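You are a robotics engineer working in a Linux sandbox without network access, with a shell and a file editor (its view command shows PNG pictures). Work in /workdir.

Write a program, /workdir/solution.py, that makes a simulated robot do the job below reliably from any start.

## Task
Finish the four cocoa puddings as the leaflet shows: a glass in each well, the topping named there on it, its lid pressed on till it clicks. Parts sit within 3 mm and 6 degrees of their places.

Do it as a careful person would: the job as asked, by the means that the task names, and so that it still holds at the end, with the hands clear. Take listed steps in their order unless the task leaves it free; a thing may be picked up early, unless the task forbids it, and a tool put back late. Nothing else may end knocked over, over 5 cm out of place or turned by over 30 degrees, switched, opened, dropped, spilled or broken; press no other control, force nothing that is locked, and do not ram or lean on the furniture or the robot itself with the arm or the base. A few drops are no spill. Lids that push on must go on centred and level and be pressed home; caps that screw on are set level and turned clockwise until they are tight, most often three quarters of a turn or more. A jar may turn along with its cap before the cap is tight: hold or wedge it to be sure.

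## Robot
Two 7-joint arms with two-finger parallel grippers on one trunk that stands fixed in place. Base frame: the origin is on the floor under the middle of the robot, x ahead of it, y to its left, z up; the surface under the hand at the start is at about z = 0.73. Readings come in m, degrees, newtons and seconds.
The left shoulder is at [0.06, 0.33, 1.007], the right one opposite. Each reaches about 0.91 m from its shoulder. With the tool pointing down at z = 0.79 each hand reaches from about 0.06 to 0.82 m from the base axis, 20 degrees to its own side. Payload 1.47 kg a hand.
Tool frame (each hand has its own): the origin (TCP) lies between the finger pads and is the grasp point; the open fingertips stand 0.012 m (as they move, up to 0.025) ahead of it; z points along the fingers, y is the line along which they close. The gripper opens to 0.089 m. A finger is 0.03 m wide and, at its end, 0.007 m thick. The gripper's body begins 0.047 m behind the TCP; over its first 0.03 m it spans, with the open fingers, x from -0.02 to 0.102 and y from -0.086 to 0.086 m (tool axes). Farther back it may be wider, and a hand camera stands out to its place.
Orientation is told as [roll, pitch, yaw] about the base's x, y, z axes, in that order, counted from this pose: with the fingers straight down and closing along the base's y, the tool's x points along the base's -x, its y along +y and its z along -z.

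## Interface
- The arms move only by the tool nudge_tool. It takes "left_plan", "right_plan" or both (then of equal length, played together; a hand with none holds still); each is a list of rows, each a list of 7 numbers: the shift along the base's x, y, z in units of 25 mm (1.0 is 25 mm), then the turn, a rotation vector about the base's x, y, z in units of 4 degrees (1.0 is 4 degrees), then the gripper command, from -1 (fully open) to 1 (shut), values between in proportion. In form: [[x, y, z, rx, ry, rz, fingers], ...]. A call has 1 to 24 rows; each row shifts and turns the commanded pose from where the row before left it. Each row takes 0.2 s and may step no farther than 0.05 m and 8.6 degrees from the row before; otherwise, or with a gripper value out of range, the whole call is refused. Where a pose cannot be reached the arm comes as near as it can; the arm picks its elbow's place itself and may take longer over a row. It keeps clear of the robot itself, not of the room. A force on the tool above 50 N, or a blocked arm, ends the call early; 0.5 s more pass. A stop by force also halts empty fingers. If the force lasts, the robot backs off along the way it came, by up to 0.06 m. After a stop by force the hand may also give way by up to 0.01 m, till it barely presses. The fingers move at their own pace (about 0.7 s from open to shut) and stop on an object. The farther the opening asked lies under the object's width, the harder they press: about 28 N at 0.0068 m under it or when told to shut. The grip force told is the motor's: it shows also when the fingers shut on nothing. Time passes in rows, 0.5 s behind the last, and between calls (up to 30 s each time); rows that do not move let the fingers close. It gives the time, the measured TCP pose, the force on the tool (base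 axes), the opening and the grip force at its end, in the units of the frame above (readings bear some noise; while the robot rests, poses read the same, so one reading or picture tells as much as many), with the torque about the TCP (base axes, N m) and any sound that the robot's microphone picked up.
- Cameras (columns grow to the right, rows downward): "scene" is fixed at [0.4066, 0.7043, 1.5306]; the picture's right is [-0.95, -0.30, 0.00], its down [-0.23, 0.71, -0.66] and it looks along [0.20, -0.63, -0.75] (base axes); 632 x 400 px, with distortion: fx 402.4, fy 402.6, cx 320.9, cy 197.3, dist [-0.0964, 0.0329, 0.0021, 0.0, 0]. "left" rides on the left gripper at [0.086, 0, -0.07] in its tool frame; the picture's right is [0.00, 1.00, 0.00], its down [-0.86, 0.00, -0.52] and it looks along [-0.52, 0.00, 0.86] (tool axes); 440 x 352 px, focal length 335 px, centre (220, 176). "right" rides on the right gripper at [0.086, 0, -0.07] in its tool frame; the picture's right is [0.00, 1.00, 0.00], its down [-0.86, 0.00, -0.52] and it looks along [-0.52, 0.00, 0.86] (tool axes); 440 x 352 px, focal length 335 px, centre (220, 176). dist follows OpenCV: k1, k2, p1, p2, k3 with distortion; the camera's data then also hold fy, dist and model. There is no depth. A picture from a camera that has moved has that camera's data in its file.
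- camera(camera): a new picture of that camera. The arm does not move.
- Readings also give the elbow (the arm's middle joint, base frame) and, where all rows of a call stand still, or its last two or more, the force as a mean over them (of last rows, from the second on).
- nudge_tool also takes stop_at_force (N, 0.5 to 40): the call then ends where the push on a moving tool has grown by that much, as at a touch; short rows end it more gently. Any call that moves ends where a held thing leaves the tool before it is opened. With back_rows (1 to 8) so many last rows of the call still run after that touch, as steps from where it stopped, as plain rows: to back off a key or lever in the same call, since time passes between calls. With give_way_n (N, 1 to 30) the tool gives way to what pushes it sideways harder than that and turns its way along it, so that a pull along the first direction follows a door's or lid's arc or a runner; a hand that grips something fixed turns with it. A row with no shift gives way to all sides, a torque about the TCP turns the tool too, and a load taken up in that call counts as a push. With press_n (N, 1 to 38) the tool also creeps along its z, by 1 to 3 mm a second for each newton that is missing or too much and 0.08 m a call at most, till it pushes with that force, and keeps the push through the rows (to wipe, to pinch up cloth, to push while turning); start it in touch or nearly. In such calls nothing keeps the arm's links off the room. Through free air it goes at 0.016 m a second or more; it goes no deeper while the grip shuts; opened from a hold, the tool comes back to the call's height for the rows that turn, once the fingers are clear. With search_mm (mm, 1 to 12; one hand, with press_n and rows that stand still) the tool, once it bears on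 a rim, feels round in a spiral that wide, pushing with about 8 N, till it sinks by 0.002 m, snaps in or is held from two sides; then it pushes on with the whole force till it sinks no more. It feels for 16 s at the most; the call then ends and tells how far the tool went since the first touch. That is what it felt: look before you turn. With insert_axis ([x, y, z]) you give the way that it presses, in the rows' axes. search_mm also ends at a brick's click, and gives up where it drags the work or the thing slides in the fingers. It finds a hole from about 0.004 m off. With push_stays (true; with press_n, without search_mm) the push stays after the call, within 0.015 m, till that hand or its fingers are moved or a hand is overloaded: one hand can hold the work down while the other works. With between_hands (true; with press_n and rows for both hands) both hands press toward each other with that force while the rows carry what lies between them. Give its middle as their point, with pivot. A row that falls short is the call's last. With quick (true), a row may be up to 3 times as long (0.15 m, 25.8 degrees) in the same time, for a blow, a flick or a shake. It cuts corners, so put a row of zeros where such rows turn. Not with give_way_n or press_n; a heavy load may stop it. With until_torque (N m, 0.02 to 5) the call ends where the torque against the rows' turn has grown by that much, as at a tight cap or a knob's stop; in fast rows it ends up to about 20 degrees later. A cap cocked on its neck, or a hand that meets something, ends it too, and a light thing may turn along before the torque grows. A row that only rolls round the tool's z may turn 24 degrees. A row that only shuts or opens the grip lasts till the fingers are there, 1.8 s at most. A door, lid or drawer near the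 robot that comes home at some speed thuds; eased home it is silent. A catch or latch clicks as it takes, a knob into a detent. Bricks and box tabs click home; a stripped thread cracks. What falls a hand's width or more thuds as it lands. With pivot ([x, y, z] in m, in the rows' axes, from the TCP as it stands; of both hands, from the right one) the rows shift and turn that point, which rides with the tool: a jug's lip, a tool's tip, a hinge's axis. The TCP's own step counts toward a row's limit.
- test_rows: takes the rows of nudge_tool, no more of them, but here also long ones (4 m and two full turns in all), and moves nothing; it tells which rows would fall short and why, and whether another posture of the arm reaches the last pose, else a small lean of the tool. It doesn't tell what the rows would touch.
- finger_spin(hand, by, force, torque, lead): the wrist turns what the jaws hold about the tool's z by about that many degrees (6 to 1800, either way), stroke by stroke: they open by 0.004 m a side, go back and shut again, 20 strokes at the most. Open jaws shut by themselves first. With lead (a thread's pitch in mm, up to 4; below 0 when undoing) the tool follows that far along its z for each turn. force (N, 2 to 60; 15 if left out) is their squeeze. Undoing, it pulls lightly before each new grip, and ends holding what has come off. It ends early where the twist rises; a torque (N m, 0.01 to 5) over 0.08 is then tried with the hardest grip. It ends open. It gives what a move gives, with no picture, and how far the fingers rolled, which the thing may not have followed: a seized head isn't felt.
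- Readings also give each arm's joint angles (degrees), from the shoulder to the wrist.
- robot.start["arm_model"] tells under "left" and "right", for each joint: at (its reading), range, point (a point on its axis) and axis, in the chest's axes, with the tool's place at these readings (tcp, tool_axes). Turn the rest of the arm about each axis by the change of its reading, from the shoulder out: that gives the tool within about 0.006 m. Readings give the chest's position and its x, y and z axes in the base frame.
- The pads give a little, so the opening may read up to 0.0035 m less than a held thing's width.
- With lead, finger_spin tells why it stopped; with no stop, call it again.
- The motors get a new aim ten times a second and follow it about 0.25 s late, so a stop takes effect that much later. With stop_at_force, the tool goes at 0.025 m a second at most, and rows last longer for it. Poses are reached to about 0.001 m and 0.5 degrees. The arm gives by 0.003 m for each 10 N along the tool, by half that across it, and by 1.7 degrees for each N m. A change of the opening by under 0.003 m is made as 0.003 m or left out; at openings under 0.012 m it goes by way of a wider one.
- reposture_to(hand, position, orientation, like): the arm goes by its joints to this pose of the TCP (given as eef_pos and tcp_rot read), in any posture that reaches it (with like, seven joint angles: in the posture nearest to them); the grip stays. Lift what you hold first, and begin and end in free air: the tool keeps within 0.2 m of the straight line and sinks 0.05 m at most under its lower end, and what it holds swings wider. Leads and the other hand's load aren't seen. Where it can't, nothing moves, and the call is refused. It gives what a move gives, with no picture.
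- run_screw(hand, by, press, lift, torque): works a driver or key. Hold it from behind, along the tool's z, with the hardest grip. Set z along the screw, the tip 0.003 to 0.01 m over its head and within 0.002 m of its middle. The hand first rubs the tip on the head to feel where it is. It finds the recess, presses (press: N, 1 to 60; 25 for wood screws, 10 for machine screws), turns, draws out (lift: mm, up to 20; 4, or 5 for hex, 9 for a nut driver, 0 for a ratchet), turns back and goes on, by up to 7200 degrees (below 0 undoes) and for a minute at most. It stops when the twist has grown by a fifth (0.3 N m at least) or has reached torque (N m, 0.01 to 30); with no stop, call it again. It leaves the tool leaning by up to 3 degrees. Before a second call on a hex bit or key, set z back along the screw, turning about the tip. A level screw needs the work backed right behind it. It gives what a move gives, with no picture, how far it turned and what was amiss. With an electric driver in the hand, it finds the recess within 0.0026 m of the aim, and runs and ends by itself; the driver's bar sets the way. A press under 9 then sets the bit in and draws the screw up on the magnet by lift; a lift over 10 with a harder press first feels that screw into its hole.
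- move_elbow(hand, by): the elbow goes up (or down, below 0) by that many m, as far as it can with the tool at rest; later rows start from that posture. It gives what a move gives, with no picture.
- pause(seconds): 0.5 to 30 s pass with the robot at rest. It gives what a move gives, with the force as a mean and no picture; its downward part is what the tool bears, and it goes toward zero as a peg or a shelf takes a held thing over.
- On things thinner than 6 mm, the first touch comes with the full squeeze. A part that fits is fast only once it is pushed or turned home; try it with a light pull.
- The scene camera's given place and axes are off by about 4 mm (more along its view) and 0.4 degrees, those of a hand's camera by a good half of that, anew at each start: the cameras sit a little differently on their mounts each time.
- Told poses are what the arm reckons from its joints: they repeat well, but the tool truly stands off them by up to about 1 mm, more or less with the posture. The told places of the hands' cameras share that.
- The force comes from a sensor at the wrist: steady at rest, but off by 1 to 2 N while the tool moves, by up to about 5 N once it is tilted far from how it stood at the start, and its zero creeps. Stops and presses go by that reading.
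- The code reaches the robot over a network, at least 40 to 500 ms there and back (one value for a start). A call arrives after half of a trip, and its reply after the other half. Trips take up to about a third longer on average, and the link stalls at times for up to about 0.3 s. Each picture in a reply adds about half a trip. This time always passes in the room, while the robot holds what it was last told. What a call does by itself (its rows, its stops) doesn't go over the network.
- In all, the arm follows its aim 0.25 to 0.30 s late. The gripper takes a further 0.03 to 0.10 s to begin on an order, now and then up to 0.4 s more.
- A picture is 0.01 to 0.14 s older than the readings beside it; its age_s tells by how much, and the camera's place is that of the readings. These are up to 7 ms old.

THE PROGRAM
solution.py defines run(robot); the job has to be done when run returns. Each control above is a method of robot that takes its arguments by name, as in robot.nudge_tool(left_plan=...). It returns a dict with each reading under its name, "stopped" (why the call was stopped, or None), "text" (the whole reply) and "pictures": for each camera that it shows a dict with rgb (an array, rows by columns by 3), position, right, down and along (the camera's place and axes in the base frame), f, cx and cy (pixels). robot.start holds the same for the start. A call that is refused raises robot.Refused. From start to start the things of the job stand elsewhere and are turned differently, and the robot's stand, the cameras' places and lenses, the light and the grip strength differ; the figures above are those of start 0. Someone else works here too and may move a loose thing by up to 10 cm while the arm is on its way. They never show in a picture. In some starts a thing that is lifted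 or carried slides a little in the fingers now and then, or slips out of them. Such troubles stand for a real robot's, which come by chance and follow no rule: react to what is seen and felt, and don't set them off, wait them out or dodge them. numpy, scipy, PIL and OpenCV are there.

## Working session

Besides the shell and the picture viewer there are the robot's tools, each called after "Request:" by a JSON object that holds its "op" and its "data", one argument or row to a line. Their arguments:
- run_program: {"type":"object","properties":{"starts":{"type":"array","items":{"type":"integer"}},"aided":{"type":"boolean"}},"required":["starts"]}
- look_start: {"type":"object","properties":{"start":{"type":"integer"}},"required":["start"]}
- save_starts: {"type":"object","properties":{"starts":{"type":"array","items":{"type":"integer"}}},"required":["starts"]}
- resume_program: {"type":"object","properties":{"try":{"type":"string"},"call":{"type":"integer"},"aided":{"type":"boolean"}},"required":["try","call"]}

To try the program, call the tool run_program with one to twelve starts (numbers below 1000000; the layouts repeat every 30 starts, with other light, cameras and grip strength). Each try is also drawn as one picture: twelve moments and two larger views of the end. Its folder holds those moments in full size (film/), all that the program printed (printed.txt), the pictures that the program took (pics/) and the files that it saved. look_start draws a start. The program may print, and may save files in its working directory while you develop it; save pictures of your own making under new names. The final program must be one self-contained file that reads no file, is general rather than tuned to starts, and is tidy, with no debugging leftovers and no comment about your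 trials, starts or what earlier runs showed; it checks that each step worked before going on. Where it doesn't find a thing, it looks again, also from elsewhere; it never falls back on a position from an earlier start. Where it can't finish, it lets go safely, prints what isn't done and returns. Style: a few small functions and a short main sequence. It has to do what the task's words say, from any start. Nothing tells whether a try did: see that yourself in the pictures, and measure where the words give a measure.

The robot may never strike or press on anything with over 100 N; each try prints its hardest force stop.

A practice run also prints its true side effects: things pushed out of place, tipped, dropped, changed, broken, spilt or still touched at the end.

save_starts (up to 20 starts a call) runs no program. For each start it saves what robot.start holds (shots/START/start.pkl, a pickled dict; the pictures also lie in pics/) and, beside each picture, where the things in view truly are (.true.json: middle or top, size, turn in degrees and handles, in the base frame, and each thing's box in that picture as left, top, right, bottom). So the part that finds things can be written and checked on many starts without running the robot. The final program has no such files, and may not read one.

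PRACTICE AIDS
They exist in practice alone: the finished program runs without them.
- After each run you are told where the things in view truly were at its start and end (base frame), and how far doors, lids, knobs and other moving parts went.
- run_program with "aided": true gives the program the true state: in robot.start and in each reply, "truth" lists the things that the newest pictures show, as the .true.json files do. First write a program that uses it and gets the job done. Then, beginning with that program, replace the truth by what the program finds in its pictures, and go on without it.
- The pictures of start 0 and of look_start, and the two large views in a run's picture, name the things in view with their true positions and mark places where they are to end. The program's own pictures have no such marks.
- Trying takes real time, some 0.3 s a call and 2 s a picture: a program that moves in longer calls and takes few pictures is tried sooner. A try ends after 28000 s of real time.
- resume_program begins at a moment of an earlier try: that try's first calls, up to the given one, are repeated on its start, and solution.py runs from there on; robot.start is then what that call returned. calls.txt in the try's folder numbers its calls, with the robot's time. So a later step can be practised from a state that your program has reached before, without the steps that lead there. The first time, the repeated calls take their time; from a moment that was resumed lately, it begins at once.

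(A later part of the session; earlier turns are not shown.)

```bash
cd /workdir && cat dev/mont.py; cat dev/log.py dev/log2.py; cat dev/build.sh dev/final.sh dev/brief.sh; ls runs/022_start169/pics | head -20; awk '{printf "%s:%s:%s ", $1,$2,substr($4,1,3)} END {print ""}' runs/022_start169/calls.txt | cut -c1-9000
```

```text
import sys,cv2,numpy as np
def mont(files,out,cols=3,scale=1.0,rot=False,label=True):
    ims=[]
    for f in files:
        im=cv2.imread(f) if isinstance(f,str) else f
        if rot: im=im[::-1,::-1].copy()
        im=cv2.resize(im,None,fx=scale,fy=scale,interpolation=cv2.INTER_CUBIC)
        if label and isinstance(f,str): cv2.putText(im,'/'.join(f.split('/')[-3::2]),(4,14),0,0.45,(0,255,255),1)
        ims.append(im)
    h=max(i.shape[0] for i in ims); w=max(i.shape[1] for i in ims)
    rows=(len(ims)+cols-1)//cols
    M=np.zeros((rows*h,cols*w,3),np.uint8)
    for k,i in enumerate(ims): M[k//cols*h:k//cols*h+i.shape[0],k%cols*w:k%cols*w+i.shape[1]]=i
    cv2.imwrite(out,M)
if __name__=='__main__':
    mont(sys.argv[4:],'/workdir/dev/m.png',int(sys.argv[1]),float(sys.argv[2]),sys.argv[3]=='r')


# ---- dev logging
import pickle
LOG, CTX = [], {'tag': 'survey'}
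NAME = {'glass of cocoa pudding': 'glass', 'dome lid': 'lid', 'pistachio macaron': 'macaron', 'chocolate truffle': 'truffle', 'strawberry': 'strawberry', 'meringue': 'meringue'}
def _picture(self):
    r = self.robot.camera(camera=self.side)
    pic = dict(r['pictures'][self.side]); pic['rgb'] = cv2.imencode('.png', pic['rgb'])[1]
    tr = r.get('truth', []); tr = tr if isinstance(tr, list) else tr['things']
    LOG.append(dict(CTX, hand=self.side, pic=pic, truth=tr, p=self.pose.point, R=self.pose.axes, w=float(self.reading('width')), q=self.reading('joint angles'), time=self.reply['time']))
    return r['pictures'][self.side]
Arm.picture = _picture
def dump(): pickle.dump(LOG, open('data.pkl', 'wb'))
np.set_printoptions(suppress=True, linewidth=200, precision=3)

import time, traceback
OUT = []
def say(*a): OUT.append(' '.join(str(x) for x in a))
def ang(R): return (Rotation.from_matrix(R*(1,-1,-1)).as_euler('ZYX',degrees=True)*(1,-1,1)).round().astype(int)
def tru(thing):
    c = [t for t in (LOG[-1]['truth'] if LOG else []) if NAME.get(t['name']) == thing.name]
    if not c: return ''
    t = min(c, key=lambda t: np.linalg.norm(np.subtract(t['centre'], thing.middle)))
    return f"err {((thing.middle-t['centre'])*1000).round(1)} T{t['tilt']}"
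def wrap(name, before=None, after=None):
    f = globals()[name]
    def g(*a, **k):
        if before: before(*a, **k)
        r = f(*a, **k)
        if after: after(r, *a, **k)
        return r
    globals()[name] = g
NCALL = [0]; ST = {}
def _ctx(tag, thing): CTX.clear(); CTX.update(tag=tag, name=thing.name, foot=thing.foot.copy(), axis=thing.axis.copy(), id=len(LOG))
wrap('survey', lambda *a: (CTX.clear(), CTX.update(tag='survey')), lambda r, sc, *a: say(f'SURVEY#{len(LOG)-12}', len(sc.loose), sc.block, ' '.join(f'{t.name[:3]}:{t.foot[0]*1000:.0f},{t.foot[1]*1000:.0f}' for t in sc.loose)))
wrap('serve', lambda sc, n, w: say(f'== {n} well {w} t={max(a.reply["time"] for a in sc.arms)} call {NCALL[0]}'))
wrap('close_views', lambda sc, t: _ctx('close', t))
wrap('locate', None, lambda t, sc, v, t0: say(f' inspect#{len(LOG)-3} {LOG[-1]["hand"][0]} {t.foot} lean {t.lean:.0f} round {DBG5[0]:.2f} mis {[float(x) for x in DBG5[1]]}', tru(t)))
wrap('refit', None, lambda r, v, t: say(f'  refit#{len(LOG)-1} d {((r.foot-t.foot)*1000).round(1)[:2]} mis {DBG4[0]:.2f} n{DBG4[1]}', tru(r)))
def _fb(r, v, p, turn=4):
    if turn: return
    t = [t for t in LOG[-1]['truth'] if 'block' in t['name']]
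    say(f'  block d {((r[0]-p)[:2]*1000).round(1)} share {r[1]:.2f}', f"err {((r[0][:2]-t[0]['centre'][:2])*1000).round(1)}" if t else '', 'held ' + tru(ST['arm'].load) if len(v) == 1 else '')
wrap('fit_block', None, _fb)
def _pick(sc, m, t):
    _ctx('near', t); ST['arm'] = m.arm; say(f'  MOVE call {NCALL[0]} cost {m.cost:.1f} {m.arm.side} {ang(m.grasp.axes)} -> {ang(m.release.axes)} at {m.release.point.round(2)} hold {((t.at(t.kind.waist)-m.grasp.point)@m.grasp.axes*1000-[0,0,fingertip(t.kind.width)*1000]).round()[::2]}')
def _picked(r, sc, m, t):
    ST.update(t=m.arm.reply['time'], p=m.arm.pose.point)
    say(f'  gripped {m.arm.reading("width")*1000:.1f} {m.arm.reading("grip_force")}N q {m.arm.reading("joint angles").round().astype(int)}')
wrap('pick', _pick, _picked)
wrap('carry', None, lambda r, sc, arm, *a: (_ctx('held', arm.load), say(f'  carried foot z {arm.load.foot[2]:.3f} {arm.reading("width")*1000:.1f} {arm.reading("grip_force")}N')))
wrap('let_go', lambda arm: say(f'  let go foot {arm.load.foot.round(4)} lean {arm.load.lean:.0f} F {arm.reading("contact_force")} q {arm.reading("joint angles").round().astype(int)}'))
def _found(t, sc, n, w):
    d = t.foot - sc.seat(n, w).foot
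    if np.linalg.norm(d[:2]) < 0.015: say(f'  OFFSET {np.linalg.norm(d)*1000:.1f} {(d*1000).round(1)}')
wrap('find', None, _found)
wrap('plan_staging', None, lambda r, sc, t: say(f'  staging {t.name} cost {r.cost:.1f} way', DBG6[0], 'tilt', DBG6[1]))
wrap('last_look', lambda sc: (CTX.clear(), CTX.update(tag='last')), lambda r, sc: say('LAST', DBG8, [a.drift * 1000 for a in sc.arms]))
_creep = Arm.creep
def creep(self, goal, way):
    r = _creep(self, goal, way); say(f'  creep {r} miss {((self.pose.point-goal.point)*1000).round(1)}'); return r
Arm.creep = creep
_print = print
def print(*a): _print(*a); say('!!', *a, f'[call {NCALL[0]}]')
class _Robot:
    def __init__(s, r): s.r, s.start, s.Refused = r, r.start, r.Refused
    def __getattr__(s, n):
        def f(**k):
            NCALL[0] += 1
            r = getattr(s.r, n)(**k)
            h = 'left' if 'left_plan' in k else 'right'
            if r.get('stopped') or r.get('heard') or 'search_mm' in k: say(f'   [{NCALL[0]}] {n}', (r.get('stopped') or '').replace('the force on the tool changed by as much as was asked', 'TOUCH')[:60], r.get('heard') or '', r.get(h + '_contact_force'), 'SEARCH' * ('search_mm' in k))
            if 'left the tool' in (r.get('stopped') or ''): say(f"   SLIP after {r['time']-ST['t']:.1f} s at", r[h + '_eef_pos'], 'from', ST['p'])
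            return r
        return f
_run = run
def run(robot):
    try: _run(_Robot(robot))
    except BaseException:
        say(traceback.format_exc()); raise
    finally:
        say('calls', NCALL[0], 'pictures', len(LOG), 'cpu', round(time.process_time()))
        open('dev.txt', 'w').write('\n'.join(OUT) + '\n'); dump()
#!/bin/bash
cd /workdir; cat src/*.py "$@" > solution.py
#!/bin/bash
cd /workdir; cat src/*.py | grep -v "global DBG" > solution.py
#!/bin/bash
# compact view of dev.txt for runs
for s in "$@"; do d=$(ls -d /workdir/runs/*_start$s | tail -1); echo "#### $d"; grep -E "^==|MOVE|OFFSET|!!|SEARCH|SLIP|staging|creep False|LAST|^calls|lean [1-9][0-9]* round|thud|held err \[[^]]* (-?[3-9]\.|-?[0-9]{2}\.)[0-9]* *\]|Traceback|Error" $d/dev.txt | sed -E 's/ at \[.*hold/ hold/; s/ call [0-9]+ cost/ /; s/ t=[0-9.]+ call/ c/; s/nudge_tool.*SEARCH/SEARCH/; s/block d.*held err/HELD/; s/ way .*//; s/ well / w/; s/ hold.*//; s/creep False miss/stop/; s/inspect(#[0-9]+) [lr] \[.*\] lean ([0-9]+) round.*\] T/\1 lean \2 T/' | awk '/^==/{printf "\n"} {printf "%s |", $0}' | tr -s ' ' ; echo; done
000_left.json
000_left.png
000_right.json
000_right.png
000_scene.json
000_scene.png
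004_left.json
004_left.png
006_left.json
006_left.png
008_left.json
008_left.png
011_left.json
011_left.png
013_left.json
013_left.png
015_left.json
015_left.png
019_right.json
019_right.png
1:2.8:rep 2:5.7:rep 3:5.7:cam 4:7.3:rep 5:7.4:cam 6:9.1:rep 7:9.2:cam 8:10.9:rep 9:11.0:cam 10:12.5:rep 11:12.6:cam 12:14.0:rep 13:14.1:cam 14:16.8:rep 15:18.2:rep 16:18.3:cam 17:19.8:rep 18:19.9:cam 19:21.6:rep 20:21.7:cam 21:23.4:rep 22:23.5:cam 23:25.1:rep 24:25.2:cam 25:26.7:rep 26:26.8:cam 27:55.0:rep 28:56.2:nud 29:58.5:nud 30:58.6:cam 31:61.8:nud 32:61.9:cam 33:65.2:nud 34:65.2:cam 35:68.8:nud 36:70.0:nud 37:72.9:rep 38:75.4:rep 39:76.5:nud 40:77.3:nud 41:77.4:cam 42:80.6:nud 43:80.7:cam 44:83.9:nud 45:84.0:cam 46:87.5:nud 47:88.8:nud 48:91.3:rep 49:92.6:nud 50:95.2:nud 51:95.3:cam 52:96.1:nud 53:97.3:nud 54:98.5:nud 55:99.7:nud 56:100.9:nud 57:102.1:nud 58:103.1:nud 59:104.0:nud 60:105.9:nud 61:107.5:nud 62:109.5:nud 63:110.5:nud 64:111.5:nud 65:112.8:nud 66:114.2:nud 67:116.0:rep 68:116.1:cam 69:117.6:rep 70:117.7:cam 71:119.4:rep 72:119.5:cam 73:122.0:rep 74:122.0:cam 75:123.6:rep 76:123.7:cam 77:125.2:rep 78:125.3:cam 79:128.4:rep 80:130.6:rep 81:130.6:cam 82:132.3:rep 83:132.3:cam 84:134.2:rep 85:134.2:cam 86:135.9:rep 87:136.0:cam 88:137.6:rep 89:137.7:cam 90:139.3:rep 91:139.4:cam 92:164.3:rep 93:167.5:rep 94:168.8:nud 95:168.9:cam 96:172.2:nud 97:172.3:cam 98:175.5:nud 99:175.6:cam 100:178.0:nud 101:179.4:nud 102:182.8:rep 103:184.8:nud 104:186.8:nud 105:186.9:cam 106:188.5:nud 107:189.5:nud 108:190.6:nud 109:191.8:nud 110:193.0:nud 111:194.2:nud 112:195.2:nud 113:196.6:nud 114:197.6:nud 115:198.4:nud 116:200.5:nud 117:201.9:nud 118:202.9:nud 119:204.2:nud 120:205.6:nud 121:208.5:rep 122:208.6:cam 123:210.8:rep 124:210.9:cam 125:212.4:rep 126:212.5:cam 127:214.1:rep 128:214.2:cam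 129:216.5:rep 130:216.6:cam 131:217.9:rep 132:218.0:cam 133:220.3:rep 134:222.0:rep 135:222.1:cam 136:224.4:rep 137:224.4:cam 138:226.0:rep 139:226.0:cam 140:227.8:rep 141:227.9:cam 142:229.5:rep 143:229.6:cam 144:232.3:rep 145:232.4:cam 146:257.9:rep 147:260.6:rep 148:262.3:nud 149:263.1:nud 150:263.2:cam 151:266.4:nud 152:266.5:cam 153:269.7:nud 154:269.8:cam 155:272.3:nud 156:273.6:nud 157:275.8:rep 158:277.0:nud 159:280.0:nud 160:280.1:cam 161:280.9:nud 162:282.1:nud 163:283.3:nud 164:284.5:nud 165:285.8:nud 166:286.8:nud 167:288.8:nud 168:290.1:nud 169:291.3:nud 170:293.8:rep 171:293.8:cam 172:296.1:rep 173:296.2:cam 174:298.1:rep 175:298.2:cam 176:299.9:rep 177:300.0:cam 178:302.5:rep 179:302.6:cam 180:304.0:rep 181:304.3:cam 182:306.9:rep 183:308.2:rep 184:308.2:cam 185:309.9:rep 186:310.0:cam 187:312.5:rep 188:312.6:cam 189:315.1:rep 190:315.1:cam 191:316.8:rep 192:316.9:cam 193:318.5:rep 194:318.6:cam 195:344.7:rep 196:347.4:rep 197:349.3:nud 198:350.1:nud 199:350.2:cam 200:353.4:nud 201:353.5:cam 202:356.9:nud 203:357.0:cam 204:360.2:nud 205:361.6:nud 206:364.0:rep 207:365.2:nud 208:367.8:nud 209:367.8:cam 210:368.7:nud 211:369.9:nud 212:371.1:nud 213:372.3:nud 214:373.6:nud 215:374.8:nud 216:375.9:nud 217:376.9:nud 218:378.8:nud 219:381.2:nud 220:383.8:nud 221:383.8:cam 222:386.2:nud 223:387.9:nud 224:389.1:nud 225:390.3:nud 226:391.6:nud 227:403.9:nud 228:405.1:nud 229:406.9:nud 230:408.2:nud 231:409.6:nud 232:410.8:nud 233:412.9:rep 234:414.3:nud 235:414.3:cam 236:417.6:nud 237:417.6:cam 238:420.9:nud 239:421.0:cam 240:423.0:nud 241:426.9:rep 242:428.1:nud 243:431.2:rep 244:432.6:nud 245:435.3:nud 246:435.4:cam 247:436.7:nud 248:437.9:nud 249:439.1:nud 250:440.2:nud 251:441.4:nud 252:442.6:nud 253:443.9:nud 254:444.9:nud 255:446.2:nud 256:447.4:nud 257:448.5:nud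 258:450.5:nud 259:451.7:nud 260:454.8:rep 261:456.2:rep 262:456.3:cam 263:457.9:rep 264:458.0:cam 265:459.7:rep 266:459.8:cam 267:461.7:rep 268:461.8:cam 269:463.3:rep 270:463.3:cam 271:464.7:rep 272:464.8:cam 273:467.3:rep 274:469.5:rep 275:469.6:cam 276:471.3:rep 277:471.4:cam 278:473.4:rep 279:473.4:cam 280:475.1:rep 281:475.2:cam 282:477.4:rep 283:477.5:cam 284:479.0:rep 285:479.1:cam 286:505.4:rep 287:507.9:rep 288:509.3:nud 289:510.4:nud 290:510.4:cam 291:513.7:nud 292:513.7:cam 293:517.0:nud 294:517.0:cam 295:519.6:nud 296:521.0:nud 297:523.9:rep 298:525.1:nud 299:527.7:nud 300:527.8:cam 301:528.8:nud 302:530.0:nud 303:531.3:nud 304:532.5:nud 305:534.6:rep 306:534.6:cam 307:536.8:rep 308:536.9:cam 309:538.4:rep 310:538.5:cam 311:540.1:rep 312:540.1:cam 313:541.8:rep 314:541.9:cam 315:544.1:rep 316:544.1:cam 317:546.5:rep 318:548.8:rep 319:548.9:cam 320:551.2:rep 321:551.3:cam 322:552.8:rep 323:552.9:cam 324:555.5:rep 325:555.5:cam 326:557.1:rep 327:557.2:cam 328:559.9:rep 329:560.0:cam 330:587.9:rep 331:591.2:rep 332:592.5:nud 333:593.5:nud 334:593.6:cam 335:597.0:nud 336:597.0:cam 337:600.2:nud 338:600.3:cam 339:604.0:nud 340:607.9:rep 341:609.1:nud 342:612.0:rep 343:613.1:nud 344:614.3:nud 345:614.4:cam 346:616.0:nud 347:617.2:nud 348:618.4:nud 349:619.6:nud 350:620.9:nud 351:622.1:nud 352:623.3:nud 353:624.5:nud 354:625.7:nud 355:626.9:nud 356:627.9:nud 357:629.3:nud 358:630.3:nud 359:631.7:nud 360:633.0:nud 361:634.2:nud 362:636.5:rep 363:637.8:rep 364:637.9:cam 365:639.4:rep 366:639.4:cam 367:641.1:rep 368:641.2:cam 369:642.9:rep 370:643.0:cam 371:644.7:rep 372:644.8:cam 373:646.2:rep 374:646.2:cam 375:648.6:rep 376:650.0:rep 377:650.1:cam 378:651.6:rep 379:651.6:cam 380:653.4:rep 381:653.5:cam 382:655.2:rep 383:655.3:cam 384:656.8:rep 385:656.9:cam 386:658.5:rep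 387:658.6:cam 388:680.7:rep 389:683.9:rep 390:685.1:nud 391:685.9:nud 392:685.9:cam 393:689.2:nud 394:689.2:cam 395:692.5:nud 396:692.5:cam 397:694.9:nud 398:696.2:nud 399:699.9:rep 400:701.1:nud 401:703.3:nud 402:703.4:cam 403:704.2:nud 404:705.4:nud 405:706.6:nud 406:707.8:nud 407:709.0:nud 408:710.2:nud 409:711.4:nud 410:712.3:nud 411:713.3:nud 412:714.1:nud 413:716.1:nud 414:718.1:nud 415:720.0:nud 416:722.8:rep 417:724.0:nud 418:727.6:nud 419:730.0:nud 420:731.2:nud 421:733.0:nud 422:734.3:nud 423:735.5:nud 424:736.9:nud 425:739.1:rep 426:740.5:nud 427:741.5:nud 428:741.6:cam 429:744.9:nud 430:745.0:cam 431:748.2:nud 432:748.3:cam 433:750.7:nud 434:754.7:rep 435:755.9:nud 436:758.2:rep 437:759.4:nud 438:760.5:nud 439:760.6:cam 440:761.6:nud 441:762.8:nud 442:764.0:nud 443:765.3:nud 444:766.5:nud 445:767.7:nud 446:768.9:nud 447:769.9:nud 448:770.9:nud 449:772.1:nud 450:772.9:nud 451:774.6:nud 452:775.8:nud 453:776.8:nud 454:777.8:nud 455:779.1:nud 456:780.5:nud 457:782.7:rep 458:784.0:rep 459:784.1:cam 460:786.3:rep 461:786.4:cam 462:788.9:rep 463:789.0:cam 464:790.9:rep 465:790.9:cam 466:792.6:rep 467:792.7:cam 468:794.1:rep 469:794.2:cam 470:797.4:rep 471:798.8:rep 472:798.9:cam 473:800.4:rep 474:800.4:cam 475:803.0:rep 476:803.1:cam 477:804.8:rep 478:804.9:cam 479:806.4:rep 480:806.5:cam 481:808.6:rep 482:808.7:cam 483:837.2:rep 484:838.4:nud 485:839.1:nud 486:839.2:cam 487:842.5:nud 488:842.5:cam 489:845.9:nud 490:846.0:cam 491:849.4:nud 492:850.7:nud 493:853.8:rep 494:855.1:nud 495:857.3:nud 496:857.5:cam 497:858.3:nud 498:859.7:nud 499:860.9:nud 500:862.1:nud 501:864.0:nud 502:865.2:nud 503:867.0:nud 504:868.1:nud 505:869.5:nud 506:870.7:nud 507:872.7:rep 508:874.8:rep 509:874.8:cam 510:876.4:rep 511:876.5:cam 512:878.0:rep 513:878.1:cam 514:879.7:rep 515:879.7:cam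 516:881.4:rep 517:881.5:cam 518:882.9:rep 519:882.9:cam 520:885.3:rep 521:886.9:rep 522:887.1:cam 523:888.8:rep 524:889.0:cam 525:890.6:rep 526:890.6:cam 527:892.4:rep 528:892.5:cam 529:894.1:rep 530:894.1:cam 531:896.1:rep 532:896.2:cam 533:917.5:rep 534:920.0:rep 535:921.1:nud 536:922.1:nud 537:922.2:cam 538:925.5:nud 539:925.5:cam 540:929.0:nud 541:929.1:cam 542:932.0:nud 543:936.0:rep 544:937.4:nud 545:939.5:rep 546:940.6:nud 547:942.4:nud 548:942.4:cam 549:943.4:nud 550:944.6:nud 551:945.8:nud 552:947.0:nud 553:948.3:nud 554:949.5:nud 555:950.7:nud 556:951.9:nud 557:953.2:nud 558:954.2:nud 559:955.2:nud 560:956.2:nud 561:957.8:nud 562:959.6:nud 563:963.2:nud 564:968.6:nud 565:969.6:nud 566:970.8:nud 567:972.6:nud 568:974.0:nud 569:975.2:nud 570:976.4:nud 571:978.9:rep 572:981.2:rep 573:982.6:nud 574:983.4:nud 575:983.4:cam 576:986.7:nud 577:986.7:cam 578:990.0:nud 579:990.0:cam 580:993.7:nud 581:995.1:nud 582:997.9:rep 583:999.3:nud 584:1001.9:nud 585:1002.0:cam 586:1002.8:nud 587:1004.0:nud 588:1005.2:nud 589:1006.4:nud 590:1007.6:nud 591:1008.8:nud 592:1009.8:nud 593:1010.8:nud 594:1012.5:nud 595:1014.1:nud 596:1017.1:nud 597:1017.2:cam 598:1019.3:nud 599:1020.7:nud 600:1021.9:nud 601:1023.1:nud 602:1024.3:nud 603:1025.5:nud 604:1026.5:nud 605:1027.5:nud 606:1028.7:nud 607:1030.5:nud 608:1031.5:nud 609:1032.9:nud 610:1034.1:nud 611:1036.3:rep 612:1037.7:nud 613:1038.5:nud 614:1038.5:cam 615:1041.9:nud 616:1042.0:cam 617:1045.3:nud 618:1045.3:cam 619:1047.4:nud 620:1051.3:rep 621:1054.6:rep 622:1055.8:nud 623:1056.8:nud 624:1056.8:cam 625:1060.1:nud 626:1060.2:cam 627:1063.5:nud 628:1063.6:cam 629:1068.0:nud 630:1071.0:rep 631:1072.2:nud 632:1073.7:rep 633:1074.9:nud 634:1078.1:nud 635:1078.2:cam 636:1079.0:nud 637:1080.2:nud 638:1081.4:nud 639:1082.7:nud 640:1083.8:nud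 641:1085.0:nud 642:1086.0:nud 643:1087.0:nud 644:1088.8:nud 645:1090.8:nud 646:1092.8:nud 647:1092.9:cam 648:1094.6:nud 649:1096.4:nud 650:1097.6:nud 651
```

```bash
cd /workdir && cat runs/022_start169/pics/004_left.json; echo; ls runs/022_start169/pics/*.png | xargs -n1 basename | sed 's/.png//; s/_left/L/; s/_right/R/' | tr '\n' ' '
```

```text
{"position": [0.4712, 0.3911, 1.1095], "right": [0.0002, -1.0, -0.0021], "down": [-1.0, -0.0002, 0.0072], "along": [-0.0072, 0.0021, -1.0], "f": 334.6, "cx": 220.0, "cy": 176.0, "age_s": 0.05}
000L 000R 000_scene 004L 006L 008L 011L 013L 015L 019R 021R 023R 026R 028R 030R 035R 038R 040R 049L 052L 054L 062L 082L 085L 087L 089L 091L 094L 097R 1008R 100R 1010R 1012R 1019R 1029R 102R 1047L 104R 106R 109R 114L 116L 119L 126L 145L 147L 149L 151L 154L 156L 159R 161R 163R 165R 168R 170R 176L 178L 180L 187L 199L 201L 203L 205L 208L 210L 213R 215R 217R 219R 221R 224R 230L 232L 234L 241L 254L 269L 271L 273L 281R 298L 300L 302L 304L 306L 308L 311R 313R 315R 318R 320R 322R 328L 330L 332L 338L 345L 347L 349L 351L 353L 355L 358R 360R 362R 364R 366R 368R 374L 376L 378L 385R 405L 407L 409L 411L 413L 415L 418R 420R 423R 425R 427R 429R 434L 437L 439L 445L 472L 474L 476L 483R 504L 506L 508L 510L 512L 514L 517R 519R 521R 523R 525R 528R 532R 534R 536R 543R 556L 558L 560L 562L 564L 566L 569R 571R 573R 575R 577R 579R 585L 587L 589L 596R 624L 626L 628L 634L 646L 664L 666L 668L 674R 676R 678R 686L 698L 712L 714L 716L 720L 723L 725L 731L 743L 760L 762L 765L 771R 773R 775R 783L 796L 814L 816L 818L 824R 826R 828R 835R 848R 865L 867L 869L 875R 877R 879R 886R 901R 918L 920L 922L 928R 930R 932R 940R 950R 968R 970R 972R 979R 990R 
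```

```bash
cd /workdir && P=runs/022_start169/pics && python dev/mont.py 4 0.85 n $P/114_left.png $P/116_left.png $P/119_left.png $P/126_left.png $P/176_left.png $P/178_left.png $P/180_left.png $P/187_left.png $P/269_left.png $P/271_left.png $P/273_left.png $P/281_right.png $P/328_left.png $P/330_left.png $P/332_left.png $P/338_left.png && cp dev/m.png dev/m1.png && python dev/mont.py 4 0.85 n $P/374_left.png $P/376_left.png $P/378_left.png $P/385_right.png $P/434_left.png $P/437_left.png $P/439_left.png $P/445_left.png $P/472_left.png $P/474_left.png $P/476_left.png $P/483_right.png $P/532_right.png $P/534_right.png $P/536_right.png $P/543_right.png && cp dev/m.png dev/m2.png
```

```text
(no output)
```

View /workdir/dev/m1.png

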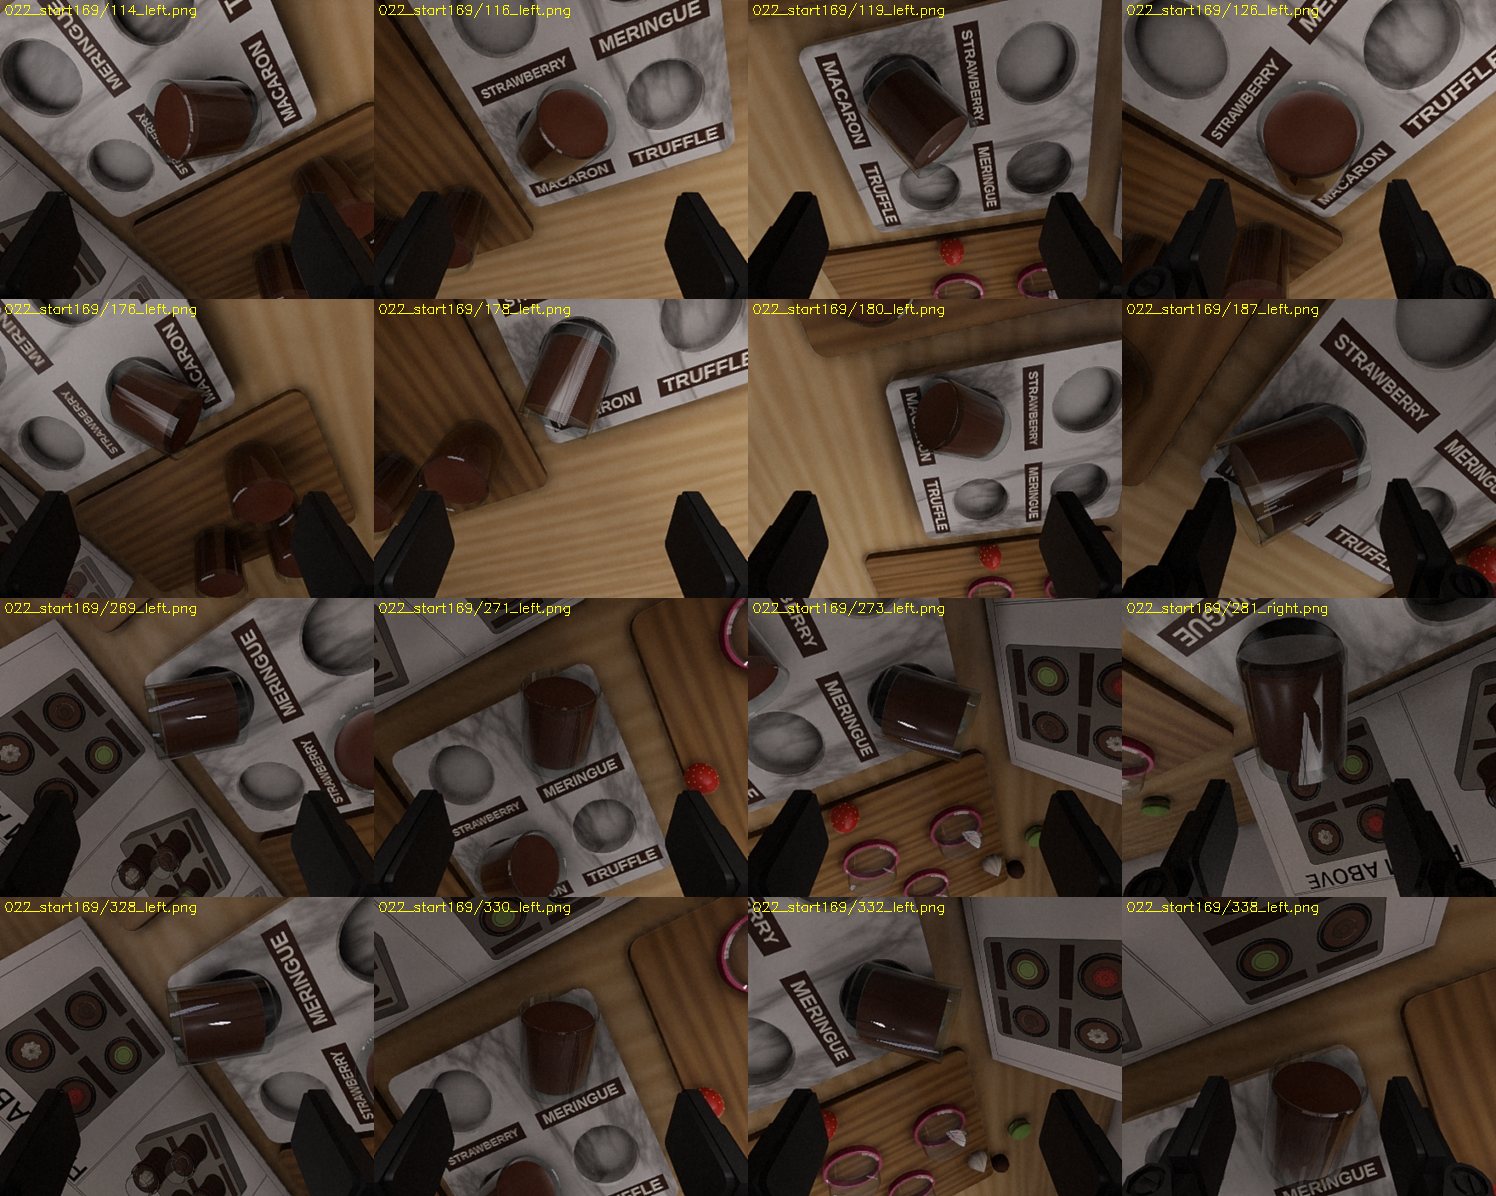

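View /workdir/dev/m2.png

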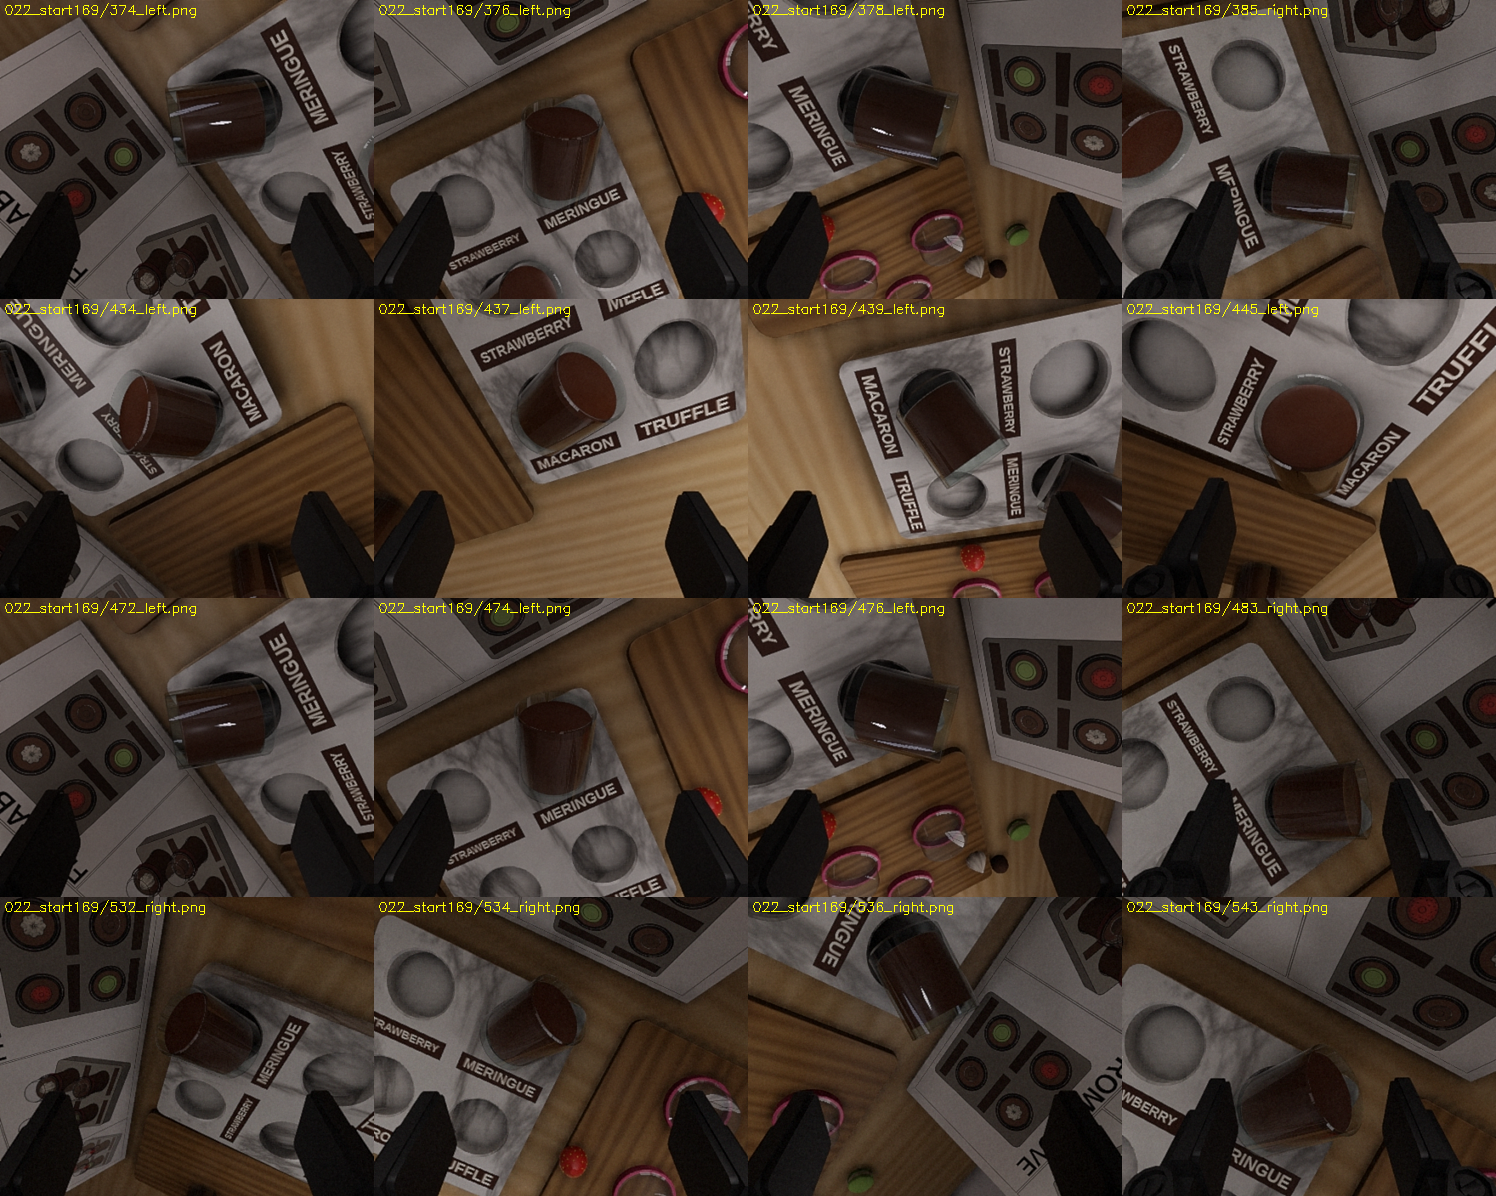

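```bash
cd /workdir && P=runs/022_start169/pics && python dev/mont.py 4 0.85 n $P/054_left.png $P/062_left.png $P/230_left.png $P/232_left.png $P/234_left.png $P/241_left.png $P/254_left.png $P/596_right.png $P/634_left.png $P/646_left.png $P/686_left.png $P/698_left.png && cp dev/m.png dev/m1.png; ls dev/x*.py; cat dev/x3.py | head -60; grep -n "global DBG" src/*.py
```

```text
dev/x1.py
dev/x2.py
dev/x3.py

def _run(robot):
    warnings.simplefilter('ignore')
    sc = Scene([Arm(robot, side) for side in SHOULDERS])
    survey(sc, mm(0, 0))
    n = 0
    for th in sorted([t for t in sc.loose if t.name == 'lid'], key=lambda t: -t.foot[0]):
        f = locate(sc, close_views(sc, th), th); th.foot, th.axis = f.foot, f.axis
        ways = combos(YAWS, [50, 55], mm(-12, -8, -14), DEEP)
        picks, costs, opening = grasps(sc, th, ways)
        side, way = np.unravel_index(costs.argmin(), costs.shape)
        say('flip cost', costs.min())
        if not costs.min() < 30: continue
        spots, sc_costs = free_spots(sc, th)
        axes = tilted(YAWS[::2], -45)
        puts = Pose((spots[:, None] + 0.05 * UP + 0 * axes[:, 0]).reshape(-1, 3), np.vstack([axes] * len(spots)))
        pc = difficulty(sc, puts, parting(th), th)[side] + np.repeat(sc_costs, len(axes))
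        move = Move(0, sc.arms[side], chosen(picks, way), opening, chosen(puts, pc.argmin()))
        pick(sc, move, th); move.arm.travel(move.release, move.arm.opening); let_go(move.arm); move.arm.rise()
        th.foot, th.axis = at_height(th.middle[:2], 0.73), UP
        keep = sc.loose; others = [t for t in keep if t is not th]
        for k in range(4):
            try:
                survey(sc, mm(0, 0))
                say([(t['centre'], t['tilt']) for l in LOG[-12:] for t in l['truth'] if 'lid' in t['name'] and t['tilt'] > 25][:1])
                new = [t for t in sc.loose if t.name == 'lid' and min(distance(t.foot, o.foot) for o in others) > 0.02]
                if not new: say('NOT FOUND'); break
                t = new[0]; f = locate(sc, close_views(sc, t), t); t.foot, t.axis = f.foot, f.axis
                if t.lean < 20: say('UPRIGHT'); break
                set_aside(sc, t)
            except Mishap as m:
                say('mishap', m); back_off(sc)
        break
src/b_see.py:62:    global DBG2; DBG2 = view, lines
src/b_see.py:148:    global DBG; DBG = fits
src/c_fit.py:95:    global DBG3; DBG3 = points, clear
src/c_fit.py:149:    global DBG4; DBG4 = -score, sum(map(len, outlines))
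src/c_fit.py:161:    global DBG7; DBG7 = np.round([foot, beyond_foot, rim, beyond_rim], 3)
src/c_fit.py:172:    global DBG4; DBG4 = misfit[0], len(outline(view, thing, leeway))
src/e_scene.py:172:    global DBG9; DBG9 = max(g[0] for g in guesses)
src/e_scene.py:183:            global DBG5; DBG5 = (DBG9, [round(f[1], 2) for f in fits])
src/f_plan.py:110:    global DBG6; DBG6 = ways[way], tilts[way], heights[way], set_costs[way]
src/g_job.py:176:        global DBG8; DBG8 = globals().get('DBG8', []) + [round(float(score), 2)]
```

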